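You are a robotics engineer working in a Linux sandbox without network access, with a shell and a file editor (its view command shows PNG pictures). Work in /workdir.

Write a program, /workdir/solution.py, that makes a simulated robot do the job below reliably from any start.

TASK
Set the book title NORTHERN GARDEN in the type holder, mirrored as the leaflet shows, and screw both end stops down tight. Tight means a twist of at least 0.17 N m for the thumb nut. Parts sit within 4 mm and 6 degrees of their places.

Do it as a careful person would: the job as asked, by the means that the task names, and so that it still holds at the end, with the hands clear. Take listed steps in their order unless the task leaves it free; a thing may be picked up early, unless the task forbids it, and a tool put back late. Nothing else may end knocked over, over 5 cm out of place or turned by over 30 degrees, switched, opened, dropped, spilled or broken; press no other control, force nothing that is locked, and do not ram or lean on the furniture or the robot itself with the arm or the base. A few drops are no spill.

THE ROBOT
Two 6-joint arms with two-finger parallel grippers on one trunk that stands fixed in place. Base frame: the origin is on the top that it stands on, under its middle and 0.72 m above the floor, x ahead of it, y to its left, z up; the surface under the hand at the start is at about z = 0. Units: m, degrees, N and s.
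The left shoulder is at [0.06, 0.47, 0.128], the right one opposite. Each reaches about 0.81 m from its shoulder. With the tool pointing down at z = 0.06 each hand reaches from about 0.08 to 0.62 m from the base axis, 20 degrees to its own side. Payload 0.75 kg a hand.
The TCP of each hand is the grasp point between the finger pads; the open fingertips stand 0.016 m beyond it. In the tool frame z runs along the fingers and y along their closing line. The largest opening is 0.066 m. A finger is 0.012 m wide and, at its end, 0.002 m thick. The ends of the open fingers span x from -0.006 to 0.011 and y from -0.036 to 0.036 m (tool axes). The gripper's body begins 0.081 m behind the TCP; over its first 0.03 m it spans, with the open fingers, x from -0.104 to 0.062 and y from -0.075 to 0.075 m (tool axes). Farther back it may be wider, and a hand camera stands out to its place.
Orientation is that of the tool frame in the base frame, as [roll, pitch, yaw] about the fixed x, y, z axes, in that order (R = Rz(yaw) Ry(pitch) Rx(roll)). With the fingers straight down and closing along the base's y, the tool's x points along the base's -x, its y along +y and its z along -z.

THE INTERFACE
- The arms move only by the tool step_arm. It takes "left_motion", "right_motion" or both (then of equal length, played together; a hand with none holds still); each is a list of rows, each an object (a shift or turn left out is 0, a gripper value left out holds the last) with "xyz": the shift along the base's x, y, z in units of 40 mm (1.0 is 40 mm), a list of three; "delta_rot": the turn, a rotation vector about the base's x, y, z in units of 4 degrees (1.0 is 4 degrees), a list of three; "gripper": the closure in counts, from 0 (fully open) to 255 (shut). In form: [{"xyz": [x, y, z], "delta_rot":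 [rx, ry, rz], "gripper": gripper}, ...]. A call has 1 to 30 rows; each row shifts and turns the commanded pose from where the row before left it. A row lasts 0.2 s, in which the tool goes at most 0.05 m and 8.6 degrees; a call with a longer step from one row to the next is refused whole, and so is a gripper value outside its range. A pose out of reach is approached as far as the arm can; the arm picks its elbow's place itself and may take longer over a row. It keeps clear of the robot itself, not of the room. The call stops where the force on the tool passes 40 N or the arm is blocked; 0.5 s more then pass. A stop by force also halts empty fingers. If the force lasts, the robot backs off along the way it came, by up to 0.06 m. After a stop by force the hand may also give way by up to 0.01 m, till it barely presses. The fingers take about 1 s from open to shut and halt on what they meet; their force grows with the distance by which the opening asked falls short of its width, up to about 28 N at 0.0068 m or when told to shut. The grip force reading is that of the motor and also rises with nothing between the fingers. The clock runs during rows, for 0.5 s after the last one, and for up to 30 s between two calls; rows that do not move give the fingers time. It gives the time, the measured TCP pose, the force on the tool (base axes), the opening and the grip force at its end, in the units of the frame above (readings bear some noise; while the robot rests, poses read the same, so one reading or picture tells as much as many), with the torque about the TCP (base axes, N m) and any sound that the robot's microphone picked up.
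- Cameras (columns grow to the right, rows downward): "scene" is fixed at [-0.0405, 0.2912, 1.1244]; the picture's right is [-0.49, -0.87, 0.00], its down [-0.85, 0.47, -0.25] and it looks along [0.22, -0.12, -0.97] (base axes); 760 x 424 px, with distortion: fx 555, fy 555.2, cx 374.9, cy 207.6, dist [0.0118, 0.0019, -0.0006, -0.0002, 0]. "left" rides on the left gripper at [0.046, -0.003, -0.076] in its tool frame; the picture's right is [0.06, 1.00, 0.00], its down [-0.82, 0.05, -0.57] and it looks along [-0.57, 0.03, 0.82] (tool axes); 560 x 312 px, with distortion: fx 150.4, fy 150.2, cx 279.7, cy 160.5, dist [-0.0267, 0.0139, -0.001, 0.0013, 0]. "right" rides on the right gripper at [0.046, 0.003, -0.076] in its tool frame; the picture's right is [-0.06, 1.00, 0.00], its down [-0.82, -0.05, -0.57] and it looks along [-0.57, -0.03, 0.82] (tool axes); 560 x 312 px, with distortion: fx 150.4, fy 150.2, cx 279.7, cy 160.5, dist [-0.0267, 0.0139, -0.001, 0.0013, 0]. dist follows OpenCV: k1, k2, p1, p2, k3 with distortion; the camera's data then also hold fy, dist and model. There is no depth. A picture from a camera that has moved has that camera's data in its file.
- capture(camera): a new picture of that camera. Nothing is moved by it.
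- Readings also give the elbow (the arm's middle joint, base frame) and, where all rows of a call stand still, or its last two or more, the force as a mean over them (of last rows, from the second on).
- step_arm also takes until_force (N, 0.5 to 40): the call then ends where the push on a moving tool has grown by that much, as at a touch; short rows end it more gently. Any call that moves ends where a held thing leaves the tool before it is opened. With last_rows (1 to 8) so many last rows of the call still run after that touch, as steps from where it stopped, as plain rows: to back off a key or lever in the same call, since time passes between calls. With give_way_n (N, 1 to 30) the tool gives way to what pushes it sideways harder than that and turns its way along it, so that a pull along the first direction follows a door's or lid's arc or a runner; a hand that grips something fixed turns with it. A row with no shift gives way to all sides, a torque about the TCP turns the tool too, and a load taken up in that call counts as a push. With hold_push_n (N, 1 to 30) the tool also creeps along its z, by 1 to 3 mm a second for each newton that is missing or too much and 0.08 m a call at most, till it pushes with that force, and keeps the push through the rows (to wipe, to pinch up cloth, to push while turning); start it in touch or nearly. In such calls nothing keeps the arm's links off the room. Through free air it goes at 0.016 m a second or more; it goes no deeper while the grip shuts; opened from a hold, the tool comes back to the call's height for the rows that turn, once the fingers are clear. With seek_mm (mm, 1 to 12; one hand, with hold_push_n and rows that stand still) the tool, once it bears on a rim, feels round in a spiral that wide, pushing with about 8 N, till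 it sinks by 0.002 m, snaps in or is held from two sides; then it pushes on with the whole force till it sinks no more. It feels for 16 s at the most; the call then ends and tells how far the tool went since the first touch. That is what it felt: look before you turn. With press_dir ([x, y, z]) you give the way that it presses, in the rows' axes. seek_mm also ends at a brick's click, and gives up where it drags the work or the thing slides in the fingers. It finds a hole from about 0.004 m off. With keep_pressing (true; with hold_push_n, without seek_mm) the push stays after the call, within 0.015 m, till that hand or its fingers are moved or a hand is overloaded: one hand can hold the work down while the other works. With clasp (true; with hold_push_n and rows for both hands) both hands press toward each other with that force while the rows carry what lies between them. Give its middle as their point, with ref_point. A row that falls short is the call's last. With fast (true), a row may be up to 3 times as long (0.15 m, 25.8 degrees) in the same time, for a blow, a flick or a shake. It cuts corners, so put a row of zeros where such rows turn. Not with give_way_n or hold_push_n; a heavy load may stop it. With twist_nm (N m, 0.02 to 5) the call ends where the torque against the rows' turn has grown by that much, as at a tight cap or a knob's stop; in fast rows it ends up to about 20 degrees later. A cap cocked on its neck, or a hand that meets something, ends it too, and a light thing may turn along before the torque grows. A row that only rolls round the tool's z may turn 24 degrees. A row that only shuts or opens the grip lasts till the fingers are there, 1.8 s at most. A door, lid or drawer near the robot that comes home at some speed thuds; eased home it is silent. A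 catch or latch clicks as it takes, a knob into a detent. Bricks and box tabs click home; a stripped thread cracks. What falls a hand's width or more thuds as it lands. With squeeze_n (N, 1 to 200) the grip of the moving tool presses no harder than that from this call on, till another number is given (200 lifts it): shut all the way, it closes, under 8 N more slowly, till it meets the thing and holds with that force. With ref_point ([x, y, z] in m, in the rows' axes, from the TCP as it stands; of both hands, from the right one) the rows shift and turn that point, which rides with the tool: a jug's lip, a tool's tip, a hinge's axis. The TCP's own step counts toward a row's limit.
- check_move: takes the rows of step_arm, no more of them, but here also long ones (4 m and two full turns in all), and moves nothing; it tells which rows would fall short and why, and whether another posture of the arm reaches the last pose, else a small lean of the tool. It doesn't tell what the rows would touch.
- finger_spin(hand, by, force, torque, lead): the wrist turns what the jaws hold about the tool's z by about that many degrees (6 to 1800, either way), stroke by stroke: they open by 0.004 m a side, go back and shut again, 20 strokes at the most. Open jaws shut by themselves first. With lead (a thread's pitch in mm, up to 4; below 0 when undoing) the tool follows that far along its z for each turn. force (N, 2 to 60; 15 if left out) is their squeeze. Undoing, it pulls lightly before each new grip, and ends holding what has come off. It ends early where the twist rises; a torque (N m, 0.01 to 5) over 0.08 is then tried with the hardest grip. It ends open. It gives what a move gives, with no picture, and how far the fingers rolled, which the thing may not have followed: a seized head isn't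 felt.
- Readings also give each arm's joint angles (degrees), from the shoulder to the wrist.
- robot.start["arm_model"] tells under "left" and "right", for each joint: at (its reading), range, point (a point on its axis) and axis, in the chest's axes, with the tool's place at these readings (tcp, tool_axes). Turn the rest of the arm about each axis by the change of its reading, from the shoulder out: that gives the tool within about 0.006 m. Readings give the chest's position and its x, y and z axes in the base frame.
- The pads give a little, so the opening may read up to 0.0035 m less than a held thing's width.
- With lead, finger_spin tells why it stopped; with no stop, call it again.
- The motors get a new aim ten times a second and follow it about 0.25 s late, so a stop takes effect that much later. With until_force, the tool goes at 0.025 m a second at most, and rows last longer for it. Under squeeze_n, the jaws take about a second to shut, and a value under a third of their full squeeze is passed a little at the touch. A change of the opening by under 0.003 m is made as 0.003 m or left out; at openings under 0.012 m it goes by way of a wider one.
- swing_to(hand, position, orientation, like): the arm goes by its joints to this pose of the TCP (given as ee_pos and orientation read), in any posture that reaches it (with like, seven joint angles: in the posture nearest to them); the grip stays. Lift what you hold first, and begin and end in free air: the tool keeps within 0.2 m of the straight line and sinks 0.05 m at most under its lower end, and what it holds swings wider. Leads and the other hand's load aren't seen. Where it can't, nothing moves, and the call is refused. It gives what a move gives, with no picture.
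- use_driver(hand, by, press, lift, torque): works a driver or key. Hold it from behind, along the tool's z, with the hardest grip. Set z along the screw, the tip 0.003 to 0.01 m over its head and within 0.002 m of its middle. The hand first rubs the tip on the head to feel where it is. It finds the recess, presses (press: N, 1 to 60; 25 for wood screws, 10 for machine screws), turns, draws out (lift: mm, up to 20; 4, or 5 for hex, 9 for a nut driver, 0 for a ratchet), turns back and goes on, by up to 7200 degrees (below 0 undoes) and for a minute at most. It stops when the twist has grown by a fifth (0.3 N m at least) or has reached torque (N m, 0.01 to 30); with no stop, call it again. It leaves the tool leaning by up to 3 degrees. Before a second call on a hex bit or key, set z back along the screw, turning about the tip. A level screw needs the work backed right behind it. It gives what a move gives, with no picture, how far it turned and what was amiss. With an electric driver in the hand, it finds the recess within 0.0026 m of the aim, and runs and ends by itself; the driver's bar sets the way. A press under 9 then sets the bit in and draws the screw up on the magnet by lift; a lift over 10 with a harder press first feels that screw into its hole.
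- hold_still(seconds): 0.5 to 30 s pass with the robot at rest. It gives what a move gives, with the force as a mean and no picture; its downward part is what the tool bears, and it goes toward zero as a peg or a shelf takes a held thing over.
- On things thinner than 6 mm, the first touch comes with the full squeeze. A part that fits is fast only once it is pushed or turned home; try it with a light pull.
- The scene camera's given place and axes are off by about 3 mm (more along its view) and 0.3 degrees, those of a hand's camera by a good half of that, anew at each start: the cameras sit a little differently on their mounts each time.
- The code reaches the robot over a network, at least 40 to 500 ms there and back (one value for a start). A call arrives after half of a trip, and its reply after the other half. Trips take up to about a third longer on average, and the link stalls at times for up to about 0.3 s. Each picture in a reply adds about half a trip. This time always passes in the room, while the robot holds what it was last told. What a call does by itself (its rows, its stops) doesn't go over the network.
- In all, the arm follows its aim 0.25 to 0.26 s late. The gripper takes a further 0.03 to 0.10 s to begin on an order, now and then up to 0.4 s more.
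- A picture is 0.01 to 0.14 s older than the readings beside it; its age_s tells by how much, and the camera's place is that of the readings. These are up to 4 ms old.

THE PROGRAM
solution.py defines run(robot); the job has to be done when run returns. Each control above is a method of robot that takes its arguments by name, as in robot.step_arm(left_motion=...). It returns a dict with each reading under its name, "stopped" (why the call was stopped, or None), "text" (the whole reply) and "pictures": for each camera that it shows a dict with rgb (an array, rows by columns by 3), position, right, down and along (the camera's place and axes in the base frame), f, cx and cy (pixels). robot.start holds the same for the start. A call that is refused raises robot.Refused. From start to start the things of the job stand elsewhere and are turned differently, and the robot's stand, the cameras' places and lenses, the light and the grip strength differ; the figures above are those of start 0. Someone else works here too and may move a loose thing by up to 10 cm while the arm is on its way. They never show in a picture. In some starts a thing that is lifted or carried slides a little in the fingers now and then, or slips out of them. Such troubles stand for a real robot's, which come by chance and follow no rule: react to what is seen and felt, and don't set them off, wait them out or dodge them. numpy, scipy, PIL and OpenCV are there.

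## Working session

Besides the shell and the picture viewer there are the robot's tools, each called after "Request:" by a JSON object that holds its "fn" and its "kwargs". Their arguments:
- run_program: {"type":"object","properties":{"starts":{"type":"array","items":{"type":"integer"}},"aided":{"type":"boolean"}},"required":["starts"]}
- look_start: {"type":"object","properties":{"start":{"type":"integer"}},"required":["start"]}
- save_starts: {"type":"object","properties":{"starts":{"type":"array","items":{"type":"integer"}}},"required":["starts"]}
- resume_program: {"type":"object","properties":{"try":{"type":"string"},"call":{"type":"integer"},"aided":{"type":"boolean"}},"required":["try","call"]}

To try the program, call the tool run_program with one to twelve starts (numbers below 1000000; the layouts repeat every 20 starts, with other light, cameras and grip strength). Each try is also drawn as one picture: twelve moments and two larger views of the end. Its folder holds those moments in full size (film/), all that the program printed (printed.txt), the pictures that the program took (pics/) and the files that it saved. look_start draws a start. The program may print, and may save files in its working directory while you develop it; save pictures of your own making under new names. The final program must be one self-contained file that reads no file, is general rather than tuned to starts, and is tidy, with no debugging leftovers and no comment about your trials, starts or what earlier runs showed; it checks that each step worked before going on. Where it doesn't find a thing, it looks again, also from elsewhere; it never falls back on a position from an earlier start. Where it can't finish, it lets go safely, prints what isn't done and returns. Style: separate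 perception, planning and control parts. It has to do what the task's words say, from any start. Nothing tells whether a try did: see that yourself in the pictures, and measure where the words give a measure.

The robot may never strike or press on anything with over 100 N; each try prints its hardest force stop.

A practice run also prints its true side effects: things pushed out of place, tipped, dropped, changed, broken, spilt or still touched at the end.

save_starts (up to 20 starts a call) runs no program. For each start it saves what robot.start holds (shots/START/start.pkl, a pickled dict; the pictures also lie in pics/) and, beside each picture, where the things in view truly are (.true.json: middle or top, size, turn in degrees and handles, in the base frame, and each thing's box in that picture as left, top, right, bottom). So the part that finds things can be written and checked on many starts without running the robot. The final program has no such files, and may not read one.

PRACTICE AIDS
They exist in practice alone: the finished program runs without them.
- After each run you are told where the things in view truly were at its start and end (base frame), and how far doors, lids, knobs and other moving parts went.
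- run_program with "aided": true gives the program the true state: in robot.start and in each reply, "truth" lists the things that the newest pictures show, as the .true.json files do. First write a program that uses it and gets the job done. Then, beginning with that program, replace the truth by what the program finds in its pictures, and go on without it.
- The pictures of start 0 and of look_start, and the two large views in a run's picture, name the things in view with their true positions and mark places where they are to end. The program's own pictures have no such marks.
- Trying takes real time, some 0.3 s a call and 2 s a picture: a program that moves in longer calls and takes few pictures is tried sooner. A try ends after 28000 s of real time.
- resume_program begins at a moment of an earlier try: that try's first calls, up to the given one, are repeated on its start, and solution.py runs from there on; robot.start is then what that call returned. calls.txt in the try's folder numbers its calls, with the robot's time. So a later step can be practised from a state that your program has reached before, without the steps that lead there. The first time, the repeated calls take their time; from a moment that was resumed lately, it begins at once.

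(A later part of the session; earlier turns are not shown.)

View /workdir/v/m0.png

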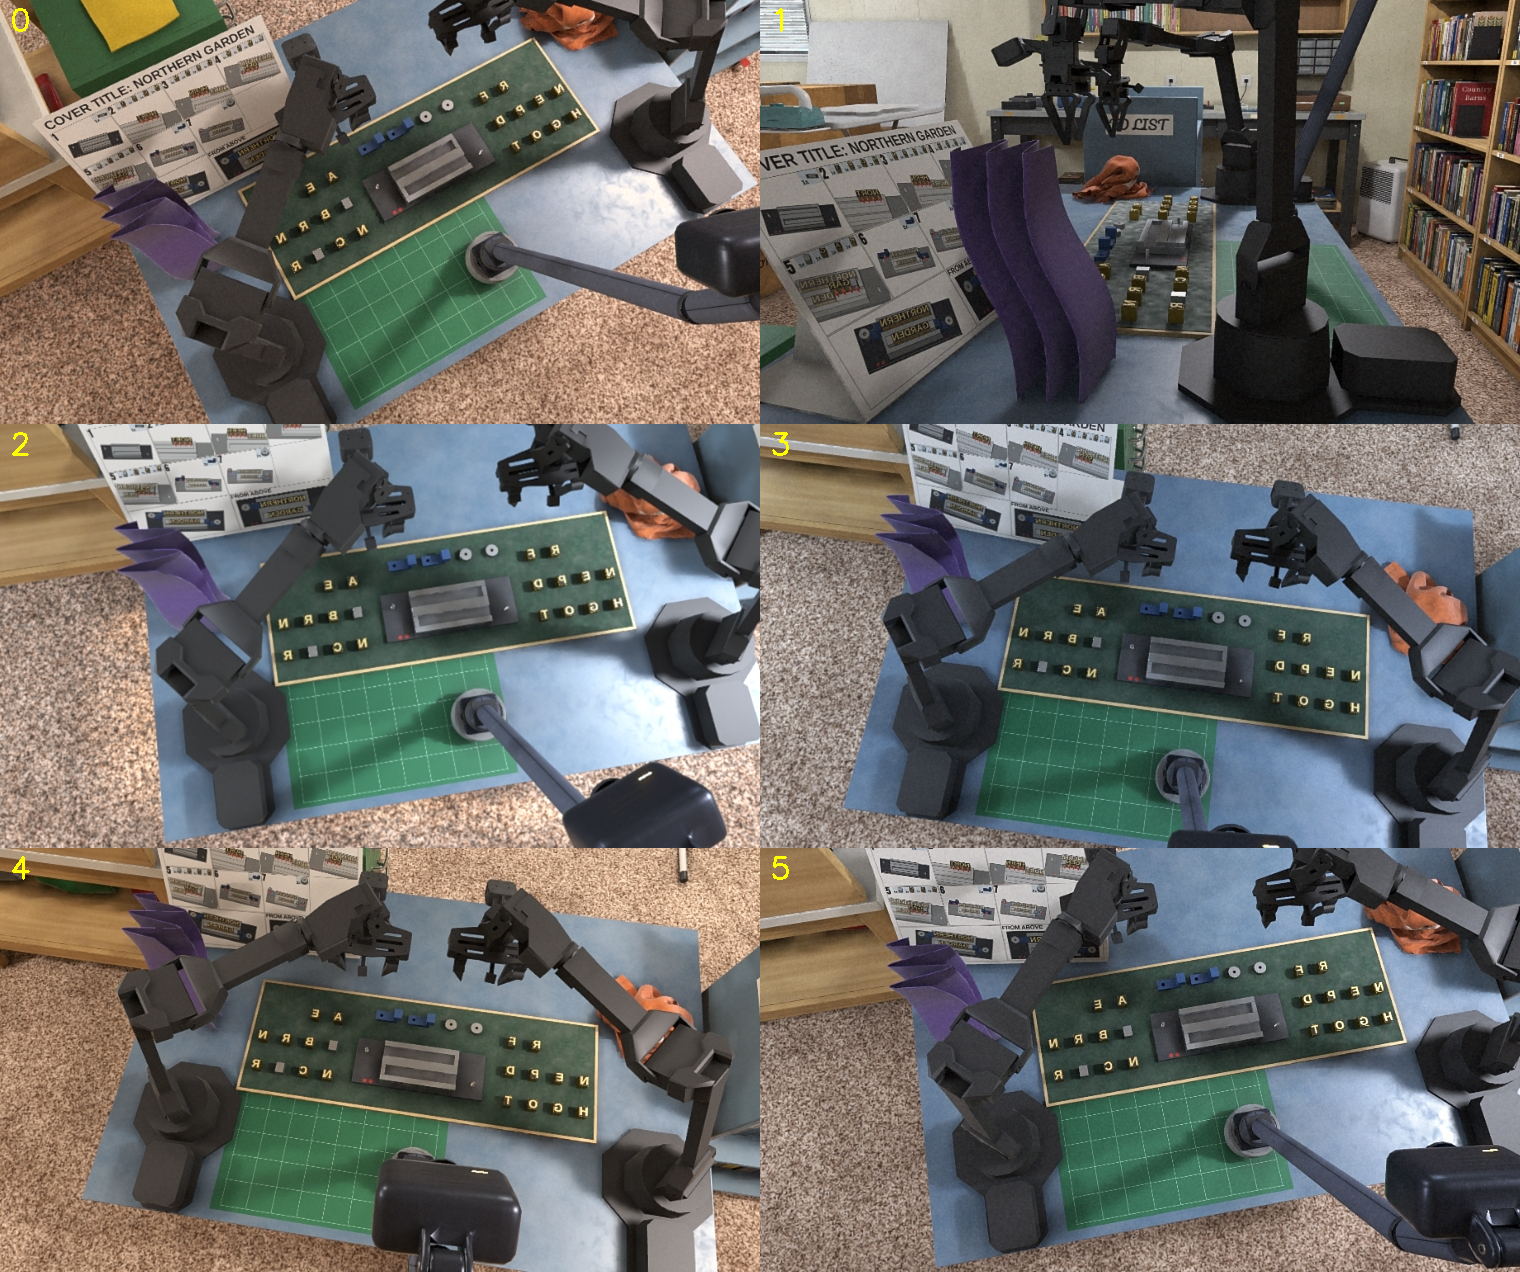

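View /workdir/v/m6.png

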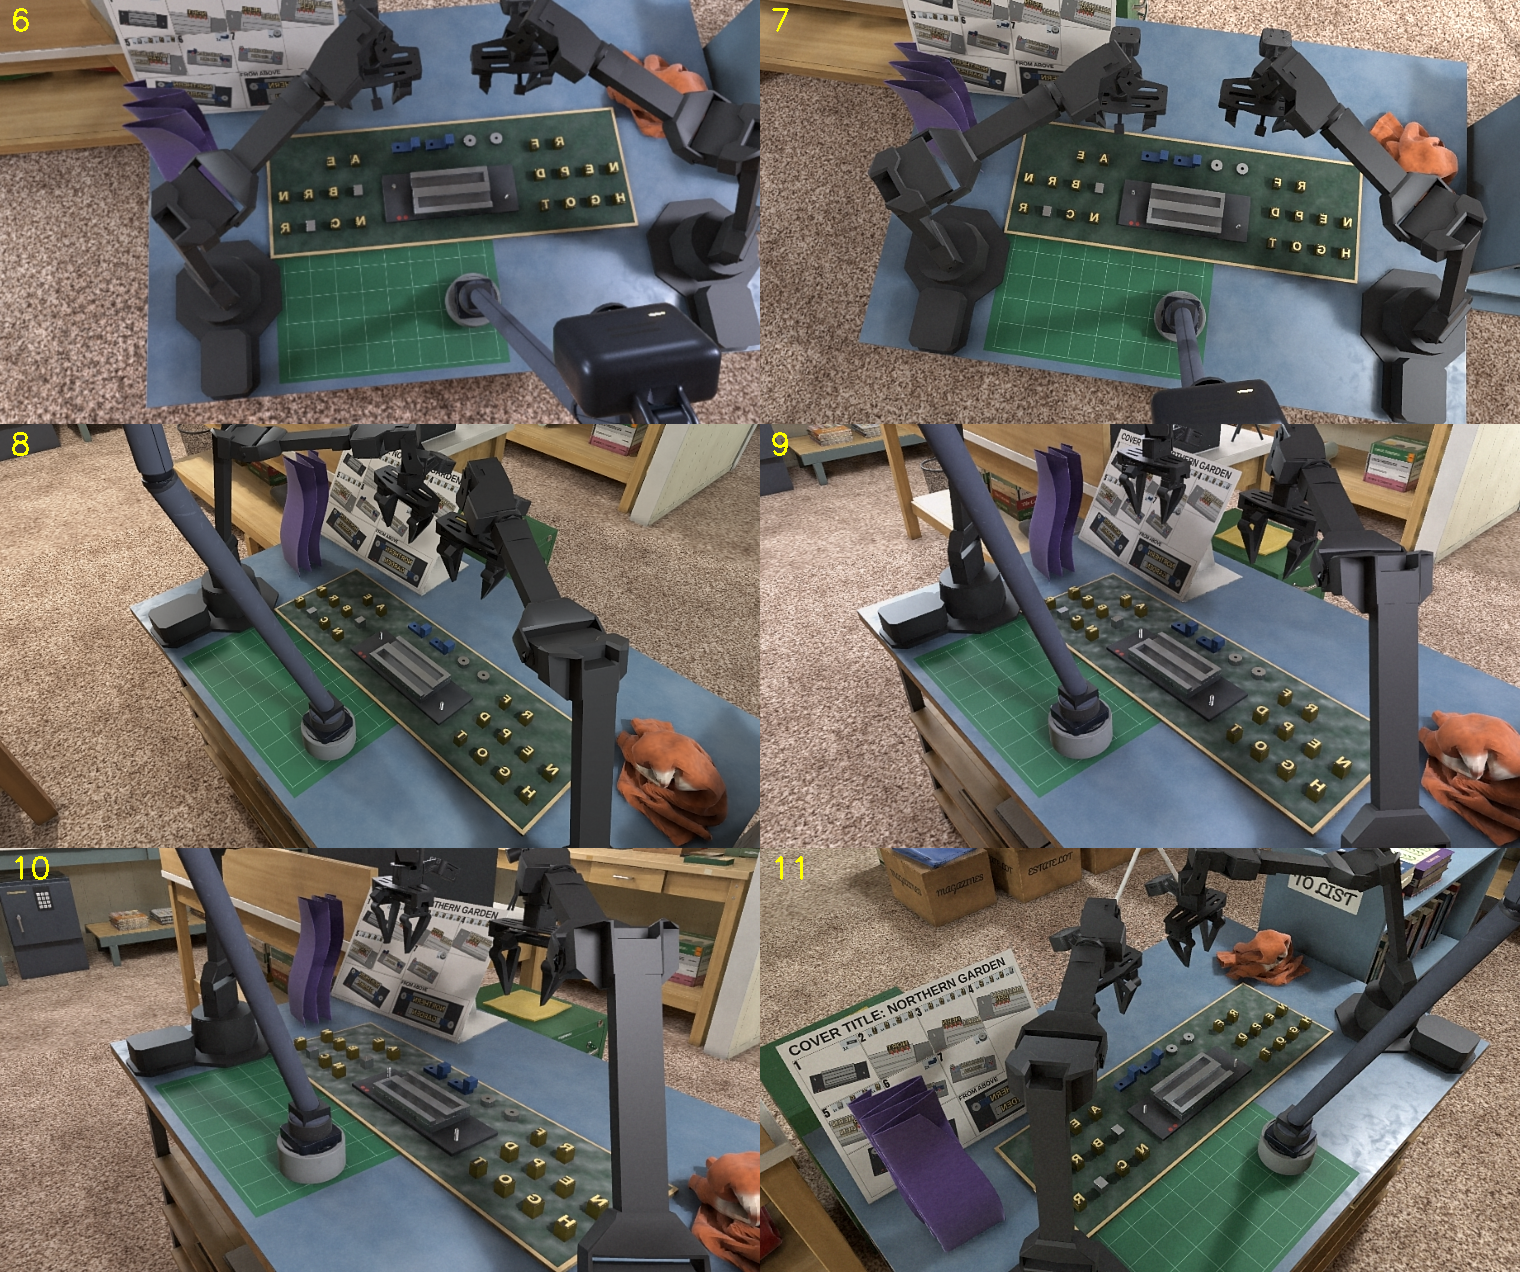

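View /workdir/v/m12.png

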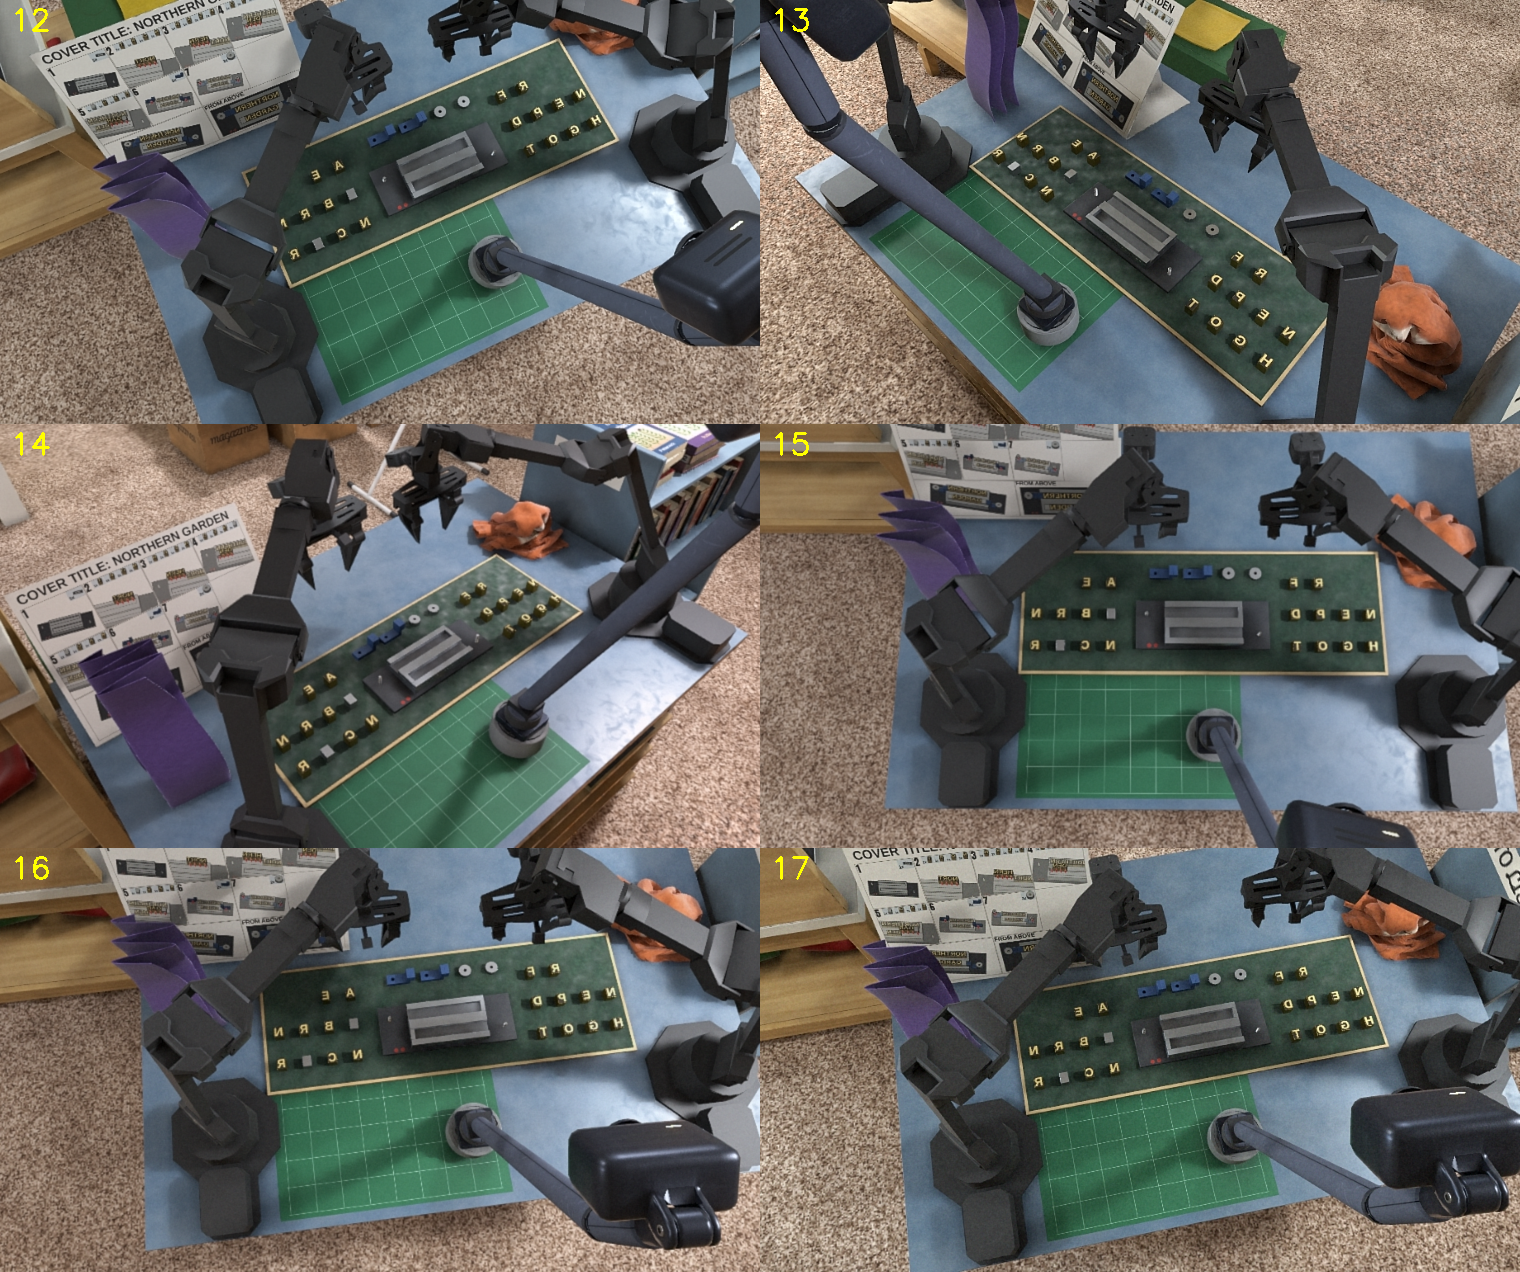

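```bash
cd /workdir; cat > tl.py <<'E'
import pickle, numpy as np, cv2, json
def load(s): return pickle.load(open(f'/workdir/shots/{s}/start.pkl','rb'))
def KD(p): return np.array([[p['f'],0,p['cx']],[0,p.get('fy',p['f']),p['cy']],[0,0,1.]]), np.array(p['dist'],float)
def Rc(p): return np.array([p['right'],p['down'],p['along']],float)
def proj(p,X):
    X=np.asarray(X,float).reshape(-1,3); c=(X-p['position'])@Rc(p).T
    K,D=KD(p); return cv2.projectPoints(c,np.zeros(3),np.zeros(3),K,D)[0].reshape(-1,2)
def ray(p,uv):
    K,D=KD(p); n=cv2.undistortPoints(np.asarray(uv,float).reshape(-1,1,2),K,D).reshape(-1,2)
    return np.c_[n,np.ones(len(n))]@Rc(p)
def onz(p,uv,z):
    r=ray(p,uv); o=np.array(p['position']); return o+r*((z-o[2])/r[:,2:3])
def tri(obs):
    A=np.zeros((3,3));b=np.zeros(3)
    for p,uv in obs:
        r=ray(p,uv)[0]; r/=np.linalg.norm(r); M=np.eye(3)-np.outer(r,r); A+=M; b+=M@p['position']
    return np.linalg.solve(A,b)
def save(n,im): cv2.imwrite('/workdir/v/'+n+'.png',np.ascontiguousarray(im[...,::-1]) if im.ndim==3 else im)
def up(im,k): return cv2.resize(im,None,fx=k,fy=k,interpolation=cv2.INTER_CUBIC)
E
python3 - <<'E'
from tl import *
p0=load(0)['pictures']['scene'];p1=load(1)['pictures']['scene'];p11=load(11)['pictures']['scene'];p14=load(14)['pictures']['scene'];p9=load(9)['pictures']['scene']
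print('topright',tri([(p0,(262,15)),(p1,(199,120)),(p11,(251,103)),(p14,(237,79))]))
print('topleft',tri([(p0,(32,120)),(p11,(16,199))]))
print('botright',onz(p9,(430,175),0)); print('botleft',onz(p1,(107,420),0))
save('a',np.vstack([up(p0['rgb'][0:220,20:320],4),up(p1['rgb'][110:424,0:300],4)]))
E
```

```text
topright [0.54982209 0.1947974  0.27357833]
topleft [0.54516076 0.59726205 0.28716734]
botright [[0.44411023 0.19314992 0.        ]]
botleft [[0.47485853 0.60675187 0.        ]]
```

View /workdir/v/a.png

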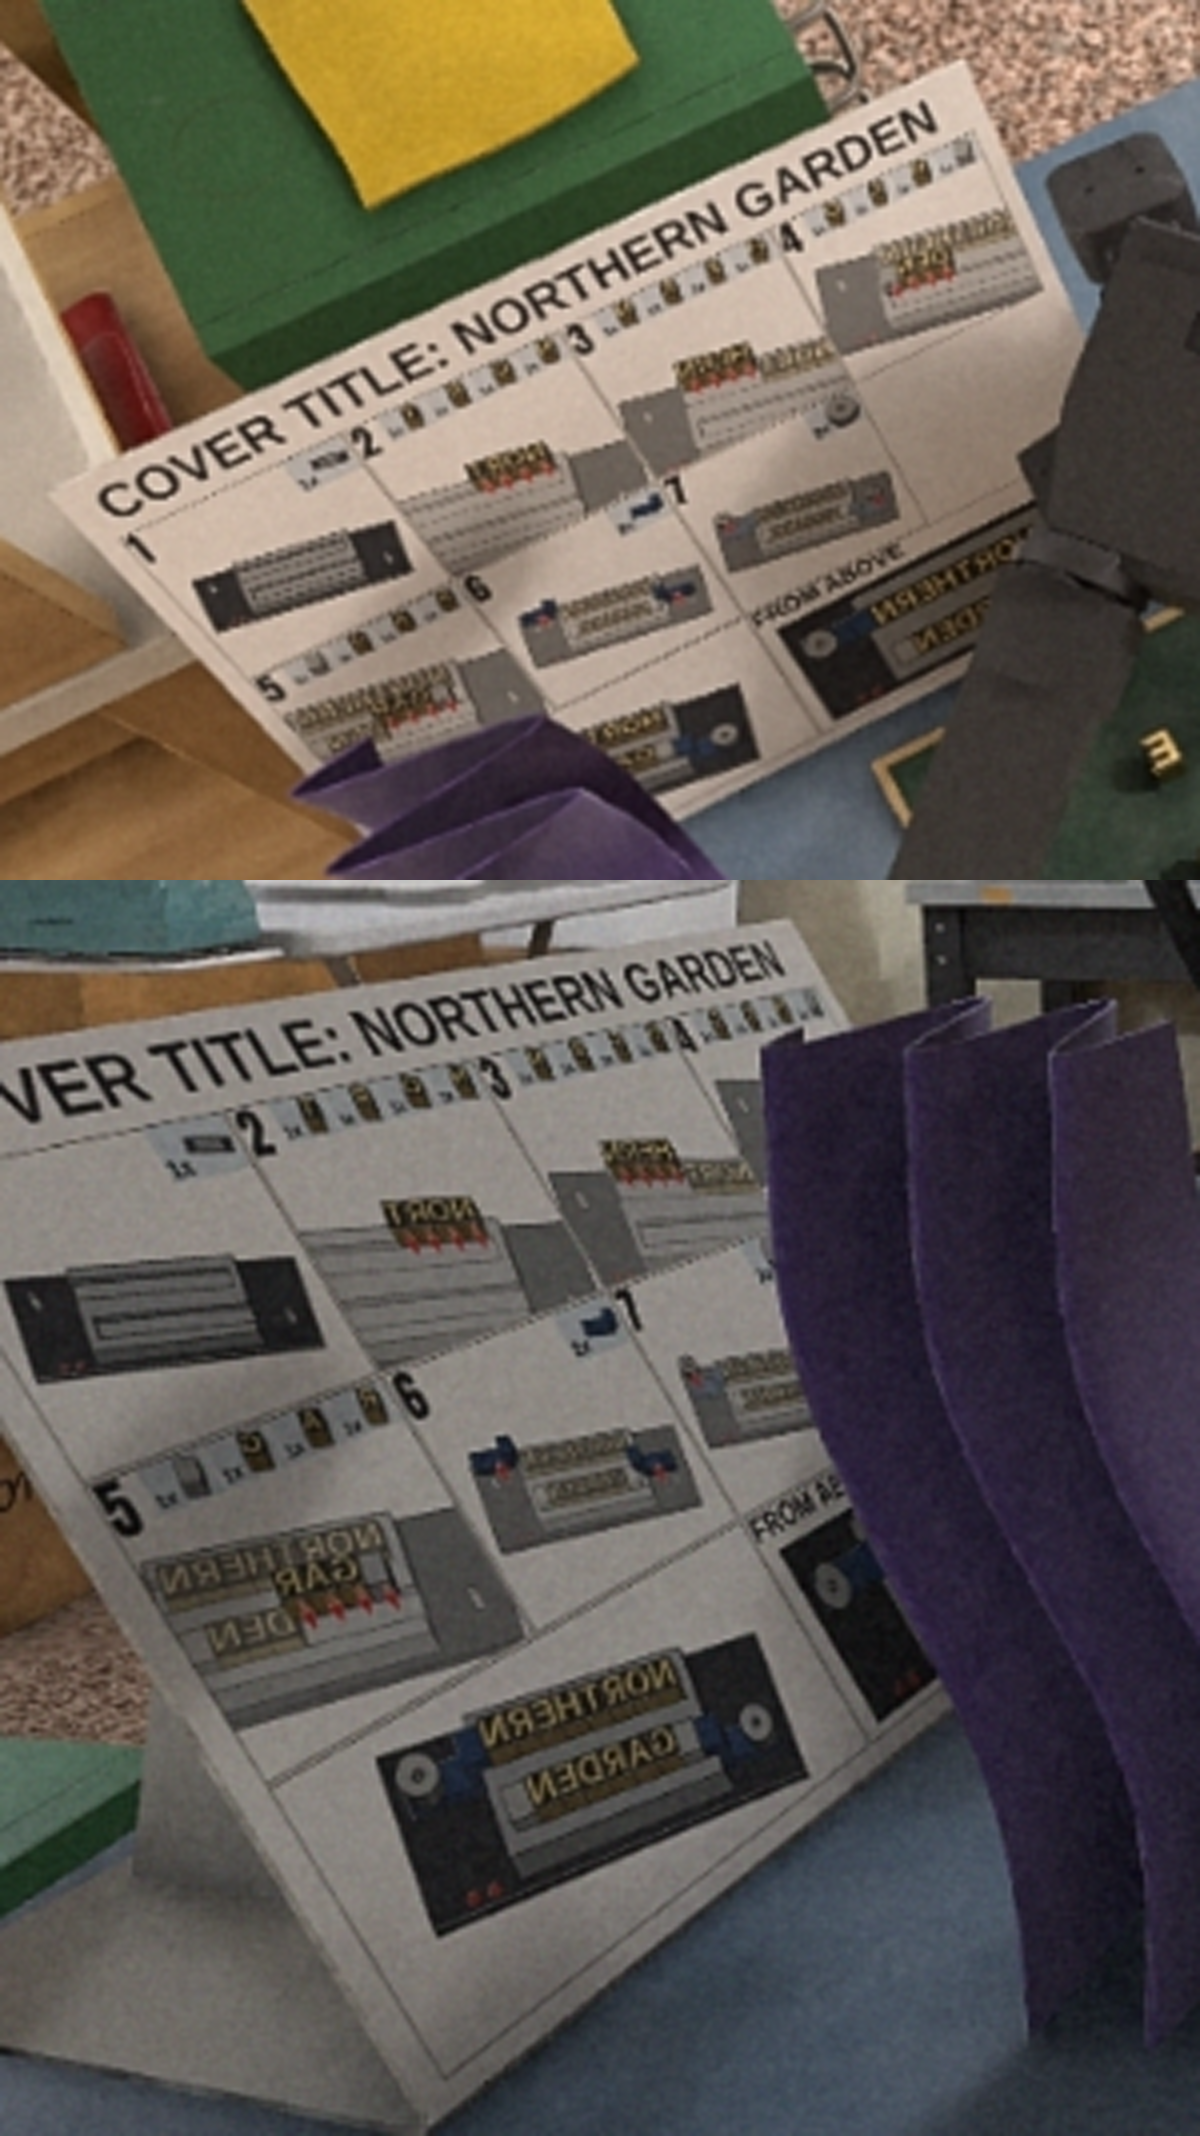

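```bash
cd /workdir; cat > devlib.py <<'E'
import numpy as np, pickle
from scipy.spatial.transform import Rotation as Rot
DOWN=np.diag([-1.,1,-1])
def ori(pitch=0,yaw=0,roll=0):
    return Rot.from_euler('z',yaw,degrees=True).as_matrix()@Rot.from_euler('y',-pitch,degrees=True).as_matrix()@Rot.from_euler('x',roll,degrees=True).as_matrix()@DOWN
class D:
    def __init__(s,robot):
        s.r=robot; s.last=robot.start; s.log=[]
    def pose(s,h):
        return np.array(s.last[h+'_ee_pos']),Rot.from_euler('xyz',s.last[h+'_orientation'],degrees=True).as_matrix()
    def rows(s,dp,dr,v=0.02,w=5,grip=None):
        n=int(max(1,np.ceil(np.linalg.norm(dp)/v),np.ceil(np.linalg.norm(dr)/w))); n=min(n,30)
        rows=[dict(xyz=list(map(float,dp/n/0.04)),delta_rot=list(map(float,dr/n/4))) for _ in range(n)]
        if grip is not None:
            for r in rows: r['gripper']=grip
        return rows
    def go(s,h,p,R,grip=None,v=0.02,**k):
        p0,R0=s.pose(h)
        rows=s.rows(np.array(p)-p0,Rot.from_matrix(R@R0.T).as_rotvec(degrees=True),v=v,grip=grip)
        s.step(h,rows,**k)
        p1,R1=s.pose(h); print('go',h,np.round(p,4),'err mm',np.round((p1-p)*1000,1),'deg',np.round(Rot.from_matrix(R1@R.T).as_rotvec(degrees=True),1),s.last['stopped'],s.last[h+'_ft_force'],list(s.last['pictures']))
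    def step(s,h,rows,**k):
        s.last=s.r.step_arm(**{h+'_motion':rows},**k); s.log.append(s.last); return s.last
    def cap(s,c):
        r=s.r.capture(camera=c); s.log.append(r); return r
    def dump(s): pickle.dump(s.log,open('log.pkl','wb'))
E
cat devlib.py > solution.py; cat >> solution.py <<'E'
def run(robot):
    d=D(robot)
    d.go('right',[0.25,-0.2,0.2],ori())
    print(d.last['text'])
    d.go('right',[0.25,-0.2,0.2],ori())
    d.go('right',[0.25,-0.2,0.2],ori())
    d.go('left',[0.36,0.27,0.22],ori(55,0))
    for p,pi,ya in [([0.47,0.26,0.22],65,0),([0.46,0.26,0.16],65,0),([0.43,0.27,0.08],55,0),([0.43,0.35,0.08],55,15),([0.44,0.42,0.08],55,30),([0.45,0.42,0.16],65,30),([0.47,0.42,0.22],65,30),([0.47,0.35,0.22],65,10),([0.455,0.35,0.16],65,10)]:
        d.go('left',p,ori(pi,ya))
    d.go('left',[0.3,0.27,0.22],ori(0,0))
    for p in [[0.24,0.015,0.12],[0.24,0.015,0.075],[0.24,-0.08,0.07],[0.32,-0.05,0.06],[0.32,0.04,0.06],[0.22,-0.22,0.07]]:
        d.go('right',p,ori())
    r=d.cap('scene'); print(r.keys()); print(r['text'])
    d.dump()
E
```

```text
(no output)
```

Request:
{"fn": "run_program", "kwargs": {"starts": [0], "aided": true}}

```text
start 0: the program ran to its end; ended at 36 s after 21 calls; force stops 0; side effects: none; picture: runs/003_start0/film.png
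truly, at the start (base frame, m): type holder middle [0.22, 0.015, 0.024], turned -90.0 degrees; brass letter middle [0.175, 0.2, 0.02], turned -90.0 degrees; brass letter middle [0.175, -0.22, 0.02], turned -90.0 degrees; brass letter middle [0.175, 0.35, 0.02], turned -90.0 degrees; brass letter middle [0.175, -0.17, 0.02], turned -90.0 degrees; brass letter middle [0.175, -0.32, 0.02], turned -90.0 degrees; brass letter middle [0.305, 0.25, 0.02], turned -90.0 degrees; brass letter middle [0.24, 0.3, 0.02], turned -90.0 degrees; brass letter middle [0.24, 0.35, 0.02], turned -90.0 degrees; blank spacer middle [0.24, 0.2, 0.018], turned -90.0 degrees; brass letter middle [0.175, -0.27, 0.02], turned -90.0 degrees; brass letter middle [0.305, 0.2, 0.02], turned -90.0 degrees; brass letter middle [0.305, -0.22, 0.02], turned -90.0 degrees; brass letter middle [0.24, -0.17, 0.02], turned -90.0 degrees; brass letter middle [0.24, -0.27, 0.02], turned -90.0 degrees; brass letter middle [0.24, -0.32, 0.02], turned -90.0 degrees
truly, at the end (base frame, m): type holder middle [0.22, 0.015, 0.024], turned -90.0 degrees; brass letter middle [0.175, 0.2, 0.02], turned -90.0 degrees; brass letter middle [0.175, -0.22, 0.02], turned -90.0 degrees; brass letter middle [0.175, 0.35, 0.02], turned -90.0 degrees; brass letter middle [0.175, -0.17, 0.02], turned -90.0 degrees; brass letter middle [0.175, -0.32, 0.02], turned -90.0 degrees; brass letter middle [0.305, 0.25, 0.02], turned -90.0 degrees; brass letter middle [0.24, 0.3, 0.02], turned -90.0 degrees; brass letter middle [0.24, 0.35, 0.02], turned -90.0 degrees; blank spacer middle [0.24, 0.2, 0.018], turned -90.0 degrees; brass letter middle [0.175, -0.27, 0.02], turned -90.0 degrees; brass letter middle [0.305, 0.2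, 0.02], turned -90.0 degrees; brass letter middle [0.305, -0.22, 0.02], turned -90.0 degrees; brass letter middle [0.24, -0.17, 0.02], turned -90.0 degrees; brass letter middle [0.24, -0.27, 0.02], turned -90.0 degrees; brass letter middle [0.24, -0.32, 0.02], turned -90.0 degrees
h: 0.066
left_finger_force: 0.1
left_joint angles: [49.5, 3.3, 0.0, 78.9, 0.0, 98.5, 49.4]
left_elbow: [0.11, 0.4121, 0.4237]
right_ee_pos: [0.2507, -0.2004, 0.1988]
right_orientation: [-179.2, -0.5, -180.0]
right_ft_force: [3.6, 4.2, 0.8]
right_ft_torque: [-0.1, 0.13, -0.02]
right_grip_width: 0.066
right_finger_force: 0.1
right_joint angles: [54.8, -4.5, 0.0, 100.9, 0.0, 84.6, 54.8]
right_elbow: [0.0811, -0.441, 0.432]
right joints allow a turn about the tool's z of: [120.0, -230.0]
chest position: [0.0001, -0.0001, 0.1279]
chest axes: [[1.0, 0.0, 0.0], [0.0, 1.0, 0.0], [0.0, 0.0, 1.0]]
go right [ 0.25 -0.2   0.2 ] err mm [0.1 0.2 0.3] deg [0.2 0.  0. ] None [3.1, 3.8, 1.4] []
go right [ 0.25 -0.2   0.2 ] err mm [-0.5 -0.2  0.3] deg [ 0.2 -0.2  0. ] None [3.2, 4.5, 0.8] []
go left [0.36 0.27 0.22] err mm [ 0.9 -1.6 -2.5] deg [ 0.6  0.4 -0.6] None [2.8, -5.1, 0.8] []
go left [0.47 0.26 0.22] err mm [-5.4  4.1  2.6] deg [-0.7 -0.1  0.1] None [-3.0, 3.3, 0.4] []
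go left [0.46 0.26 0.16] err mm [ 5.  -1.   4.6] deg [-1.  -0.6 -0.3] None [1.3, 0.7, 1.7] []
go left [0.43 0.27 0.08] err mm [ 0.2 -2.   4.7] deg [ 0.4 -1.   0.1] None [-1.0, 0.1, 5.0] []
go left [0.43 0.35 0.08] err mm [ -2.3  -1.8 -12.4] deg [ 0.7  1.8 -1.2] None [3.4, -2.8, -1.8] []
go left [0.44 0.42 0.08] err mm [-3.4  2.8 -3.4] deg [0.3 0.5 0.1] None [0.3, -0.3, -2.0] []
go left [0.45 0.42 0.16] err mm [ 3.1  0.7 -4.4] deg [-0.2  0.2  1. ] None [0.1, 0.4, -3.0] []
go left [0.47 0.42 0.22] err mm [ 0.3 -1.7  1.3] deg [ 0.4 -0.  -0.6] None [1.0, 0.4, -2.7] []
go left [0.47 0.35 0.22] err mm [3.5 2.1 4. ] deg [-0.7 -0.2  0.8] None [2.1, -2.3, -0.8] []
go left [0.455 0.35  0.16 ] err mm [-1.3 -1.7 11.9] deg [-1.  -1.  -0.4] None [0.8, -0.9, 2.3] []
go left [0.3  0.27 0.22] err mm [-2.   3.4 -4.7] deg [ 0.2 -0.3  0.1] None [-2.7, 2.5, -2.8] []
go right [0.24  0.015 0.12 ] err mm [-1.3 -3.7  0.7] deg [ 0.5 -0.7 -0.2] None [-2.9, -8.6, -1.1] []
go right [0.24  0.015 0.075] err mm [-0.4  3.4  5.7] deg [ 0.5 -0.1  0.1] None [0.0, 2.0, 1.8] []
go right [ 0.24 -0.08  0.07] err mm [ -1.9  -0.6 -15.6] deg [-1.7  0.9  0.2] None [2.2, 7.5, -0.5] []
go right [ 0.32 -0.05  0.06] err mm [ 0.4 -2.  12.2] deg [ 1.  -0.5  0.1] None [-4.0, -5.3, -0.1] []
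go right [0.32 0.04 0.06] err mm [ 1.2 -0.4 -0.7] deg [ 0.1  0.1 -0.1] None [-5.2, -10.0, -1.3] []
go right [ 0.22 -0.22  0.07] err mm [ 1.   2.6 -1.7] deg [-0.8  0.3 -0.1] None [1.4, 5.1, -0.6] []
dict_keys(['stopped', 'text', 'taken', 'truth', 'pictures'])
taken
```

View /workdir/runs/003_start0/film.png

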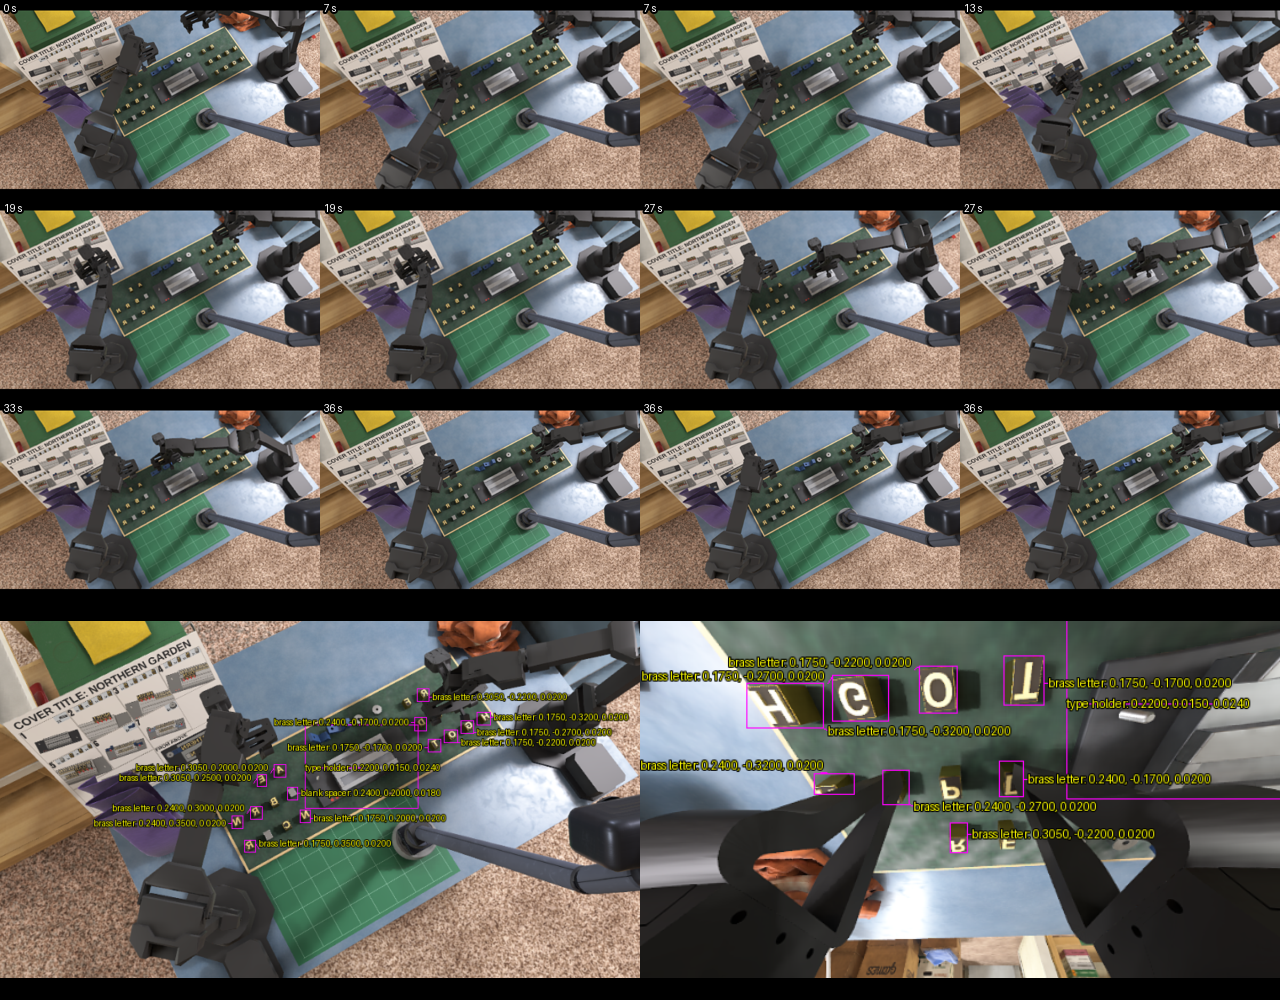

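```bash
cd /workdir; ls -R runs/003_start0 | head -40; head -30 runs/003_start0/calls.txt | cut -c1-300; head -c 1200 runs/003_start0/printed.txt
python3 - <<'E'
import re
s=open('devlib.py').read()
s=s.replace("s.r=robot; s.last=robot.start; s.log=[]","s.r=robot; s.last=robot.start; s.log=[]; s.cmd={h:s.pose(h) for h in ('left','right')}")
s=s.replace("p0,R0=s.pose(h)\n","p0,R0=s.cmd[h]; s.cmd[h]=(np.array(p,float),R)\n")
s=s.replace("r=s.r.capture(camera=c); s.log.append(r); return r","r=s.r.capture(camera=c); r['state']={k:v for k,v in s.last.items() if k not in('pictures','truth')}; s.log.append(r); return r")
open('devlib.py','w').write(s)
E
cat devlib.py > solution.py; cat >> solution.py <<'E'
def run(robot):
    d=D(robot)
    d.go('right',[0.25,-0.2,0.2],ori()); d.cap('right')
    d.go('left',[0.36,0.27,0.22],ori(55,0)); d.cap('left')
    for p,pi,ya in [([0.48,0.26,0.22],65,0),([0.46,0.26,0.16],65,0),([0.435,0.29,0.07],55,0),([0.44,0.47,0.07],55,30),([0.455,0.50,0.15],65,35),([0.48,0.5,0.22],65,30),([0.48,0.42,0.22],65,10),([0.48,0.34,0.22],65,10),([0.455,0.34,0.15],65,10),([0.455,0.42,0.15],65,10)]:
        d.go('left',p,ori(pi,ya)); d.cap('left')
    d.go('left',[0.3,0.27,0.22],ori(0,0)); d.cap('left')
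    for p in [[0.24,0.015,0.12],[0.24,0.015,0.075],[0.24,-0.08,0.075],[0.33,-0.05,0.06],[0.33,0.05,0.06],[0.22,-0.22,0.07]]:
        d.go('right',p,ori()); d.cap('right')
    d.dump()
E
```

```text
runs/003_start0:
calls.txt
film
film.png
log.pkl
pics
printed.txt
solution.py

runs/003_start0/film:
00_0s.png
01_7s.png
02_7s.png
03_13s.png
04_19s.png
05_19s.png
06_27s.png
07_27s.png
08_33s.png
09_36s.png
10_36s.png
11_36s.png

runs/003_start0/pics:
000_left.json
000_left.png
000_right.json
000_right.png
000_scene.json
000_scene.png
026_scene.json
026_scene.png
1 2.2 s step_arm
2 2.9 s step_arm
3 3.7 s step_arm
4 6.9 s step_arm
5 8.6 s step_arm
6 10.0 s step_arm
7 11.7 s step_arm
8 13.3 s step_arm
9 14.7 s step_arm
10 16.2 s step_arm
11 17.6 s step_arm
12 19.2 s step_arm
13 20.7 s step_arm
14 24.1 s step_arm
15 27.0 s step_arm
16 28.2 s step_arm
17 29.8 s step_arm
18 31.4 s step_arm
19 33.0 s step_arm
20 36.4 s step_arm
21 36.4 s capture
go right [ 0.25 -0.2   0.2 ] err mm [ 0.7 -0.4 -1.2] deg [-0.8  0.5  0. ] None [3.6, 4.2, 0.8] []
time: 2.2
left_ee_pos: [0.3012, 0.1873, 0.2654]
left_orientation: [179.5, -0.4, 179.9]
left_ft_force: [-0.1, -1.0, 1.2]
left_ft_torque: [0.13, -0.01, -0.03]
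left_grip_width: 0.066
left_finger_force: 0.1
left_joint angles: [49.5, 3.3, 0.0, 78.9, 0.0, 98.5, 49.4]
left_elbow: [0.11, 0.4121, 0.4237]
right_ee_pos: [0.2507, -0.2004, 0.1988]
right_orientation: [-179.2, -0.5, -180.0]
right_ft_force: [3.6, 4.2, 0.8]
right_ft_torque: [-0.1, 0.13, -0.02]
right_grip_width: 0.066
right_finger_force: 0.1
right_joint angles: [54.8, -4.5, 0.0, 100.9, 0.0, 84.6, 54.8]
right_elbow: [0.0811, -0.441, 0.432]
right joints allow a turn about the tool's z of: [120.0, -230.0]
chest position: [0.0001, -0.0001, 0.1279]
chest axes: [[1.0, 0.0, 0.0], [0.0, 1.0, 0.0], [0.0, 0.0, 1.0]]
go right [ 0.25 -0.2   0.2 ] err mm [0.1 0.2 0.3] deg [0.2 0.  0. ] None [3.1, 3.8, 1.4] []
go right [ 0.25 -0.2   0.2 ] err mm [-0.5 -0.2  0.3] deg [ 0.2 -0.2  0. ] None [3.2, 4.5, 0.8] []
go left [0.36 0.27 0.22] err mm [ 0.9 -1.6 -2.5] deg [ 0.6  0.4 -0.6] None [2.8, -5.1, 0.8] []
go left [0.47 0.26 0.22] err mm [-5.4  4.1  2.6] de
```

Request:
{"fn": "run_program", "kwargs": {"starts": [0], "aided": true}}

```text
start 0: the program ran to its end; ended at 39 s after 38 calls; force stops 0; side effects: none; picture: runs/004_start0/film.png
truly, at the start (base frame, m): type holder middle [0.22, 0.015, 0.024], turned -90.0 degrees; brass letter middle [0.175, 0.2, 0.02], turned -90.0 degrees; brass letter middle [0.175, -0.22, 0.02], turned -90.0 degrees; brass letter middle [0.175, 0.35, 0.02], turned -90.0 degrees; brass letter middle [0.175, -0.17, 0.02], turned -90.0 degrees; brass letter middle [0.175, -0.32, 0.02], turned -90.0 degrees; brass letter middle [0.305, 0.25, 0.02], turned -90.0 degrees; brass letter middle [0.24, 0.3, 0.02], turned -90.0 degrees; brass letter middle [0.24, 0.35, 0.02], turned -90.0 degrees; blank spacer middle [0.24, 0.2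, 0.018], turned -90.0 degrees; brass letter middle [0.175, -0.27, 0.02], turned -90.0 degrees; brass letter middle [0.305, 0.2, 0.02], turned -90.0 degrees; brass letter middle [0.305, -0.22, 0.02], turned -90.0 degrees; brass letter middle [0.24, -0.17, 0.02], turned -90.0 degrees; brass letter middle [0.24, -0.27, 0.02], turned -90.0 degrees; brass letter middle [0.24, -0.32, 0.02], turned -90.0 degrees
truly, at the end (base frame, m): type holder middle [0.22, 0.015, 0.024], turned -90.0 degrees; brass letter middle [0.175, 0.2, 0.02], turned -90.0 degrees; brass letter middle [0.175, -0.22, 0.02], turned -90.0 degrees; brass letter middle [0.175, 0.35, 0.02], turned -90.0 degrees; brass letter middle [0.175, -0.17, 0.02], turned -90.0 degrees; brass letter middle [0.175, -0.32, 0.02], turned -90.0 degrees; brass letter middle [0.305, 0.25, 0.02], turned -90.0 degrees; brass letter middle [0.24, 0.3, 0.02], turned -90.0 degrees; brass letter middle [0.24, 0.35, 0.02], turned -90.0 degrees; blank spacer middle [0.24, 0.2, 0.018], turned -90.0 degrees; brass letter middle [0.175, -0.27, 0.02], turned -90.0 degrees; brass letter middle [0.305, 0.2, 0.02], turned -90.0 degrees; brass letter middle [0.305, -0.22, 0.02], turned -90.0 degrees; brass letter middle [0.24, -0.17, 0.02], turned -90.0 degrees; brass letter middle [0.24, -0.27, 0.02], turned -90.0 degrees; brass letter middle [0.24, -0.32, 0.02], turned -90.0 degrees
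go right [ 0.25 -0.2   0.2 ] err mm [ 0.7 -0.4 -1.2] deg [-0.8  0.5  0. ] None [3.6, 4.2, 0.8] []
go left [0.36 0.27 0.22] err mm [ 1.4 -1.  -2.3] deg [ 0.5  0.7 -0.4] None [2.6, -4.5, 0.2] []
go left [0.48 0.26 0.22] err mm [-3.8  2.9 -0.6] deg [ 0.   0.4 -0.4] None [-3.4, 2.3, 0.0] []
go left [0.46 0.26 0.16] err mm [-0.3 -0.8  5. ] deg [-0.8 -0.1 -0.5] None [1.6, 0.9, 2.6] []
go left [0.435 0.29  0.07 ] err mm [-0.1 -2.9 13.9] deg [-0.3 -1.9 -1.2] None [0.2, -1.6, 5.7] []
go left [0.44 0.47 0.07] err mm [-1.4 -1.2 -2.7] deg [ 0.1  0.4 -1.3] None [3.6, -1.0, -1.7] []
go left [0.455 0.5   0.15 ] err mm [-4.  -2.1 -8.8] deg [ 0.3  1.5 -1. ] None [0.8, 0.7, -3.9] []
go left [0.48 0.5  0.22] err mm [ -1.7   0.7 -10.7] deg [ 0.3  1.4 -0.4] None [0.0, -0.6, -2.5] []
go left [0.48 0.42 0.22] err mm [ 1.   3.1 -5.7] deg [-0.1  0.7 -0.1] None [4.3, -2.0, 0.1] []
go left [0.48 0.34 0.22] err mm [-1.9  0.8 -1.6] deg [ 0.2  0.  -0.9] None [-3.2, 2.3, -1.0] []
go left [0.455 0.34  0.15 ] err mm [-1.4  1.9  6.5] deg [-0.6 -0.3 -0.6] None [0.1, 0.6, 2.0] []
go left [0.455 0.42  0.15 ] err mm [ 0.   0.3 -3.5] deg [ 0.1  0.6 -0.6] None [4.5, -2.1, -1.6] []
go left [0.3  0.27 0.22] err mm [-2.3  3.7  3.5] deg [-0.4 -0.5  0.3] None [-3.3, 2.7, -3.1] []
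go right [0.24  0.015 0.12 ] err mm [-1.3 -3.3  1.8] deg [ 0.2 -0.1  0.1] None [-2.4, -6.6, -1.2] []
go right [0.24  0.015 0.075] err mm [-1.3 -2.2  5.9] deg [ 0.5 -0.3  0. ] None [-0.2, 0.7, 2.0] []
go right [ 0.24  -0.08   0.075] err mm [-2.7 -1.5 -7. ] deg [-1.1  0.3  0. ] None [3.7, 6.6, -1.8] []
go right [ 0.33 -0.05  0.06] err mm [-5.3 -3.6  1.9] deg [ 0.3 -0.4  0. ] None [-4.4, -6.6, -0.6] []
go right [0.33 0.05 0.06] err mm [-1.  -5.7  0.8] deg [ 0.2 -0.3  0. ] None [-4.3, -9.6, -0.9] []
go right [ 0.22 -0.22  0.07] err mm [-1.2 -2.2  0.7] deg [-0.5  0.1  0.1] None [1.8, 4.7, -0.6] []
```

```bash
cd /workdir; cat >> tl.py <<'E'
def caps(run): return [(c,r['pictures'][c],r) for r in pickle.load(open(f'/workdir/runs/{run}/log.pkl','rb')) for c in r.get('pictures',{})]
def grid(ims,n):
    h=max(i.shape[0] for i in ims);w=max(i.shape[1] for i in ims)
    ims=[np.pad(i,((0,h-i.shape[0]),(0,w-i.shape[1]))+((0,0),)*(i.ndim-2)) for i in ims]
    while len(ims)%n: ims.append(np.zeros_like(ims[0]))
    return np.vstack([np.hstack(ims[i:i+n]) for i in range(0,len(ims),n)])
E
python3 - <<'E'
from tl import *
C=caps('004_start0')
save('a',grid([up(p['rgb'][::-1,::-1][100:,100:460],2.5) for c,p,r in C[2:8]],2))
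save('b',grid([up(p['rgb'][::-1,::-1][100:,100:460],2.5) for c,p,r in C[8:12]],2))
save('c',grid([up(p['rgb'][::-1,::-1][100:,100:460],2.5) for c,p,r in C[13:19]],2))
E
```

```text
(no output)
```

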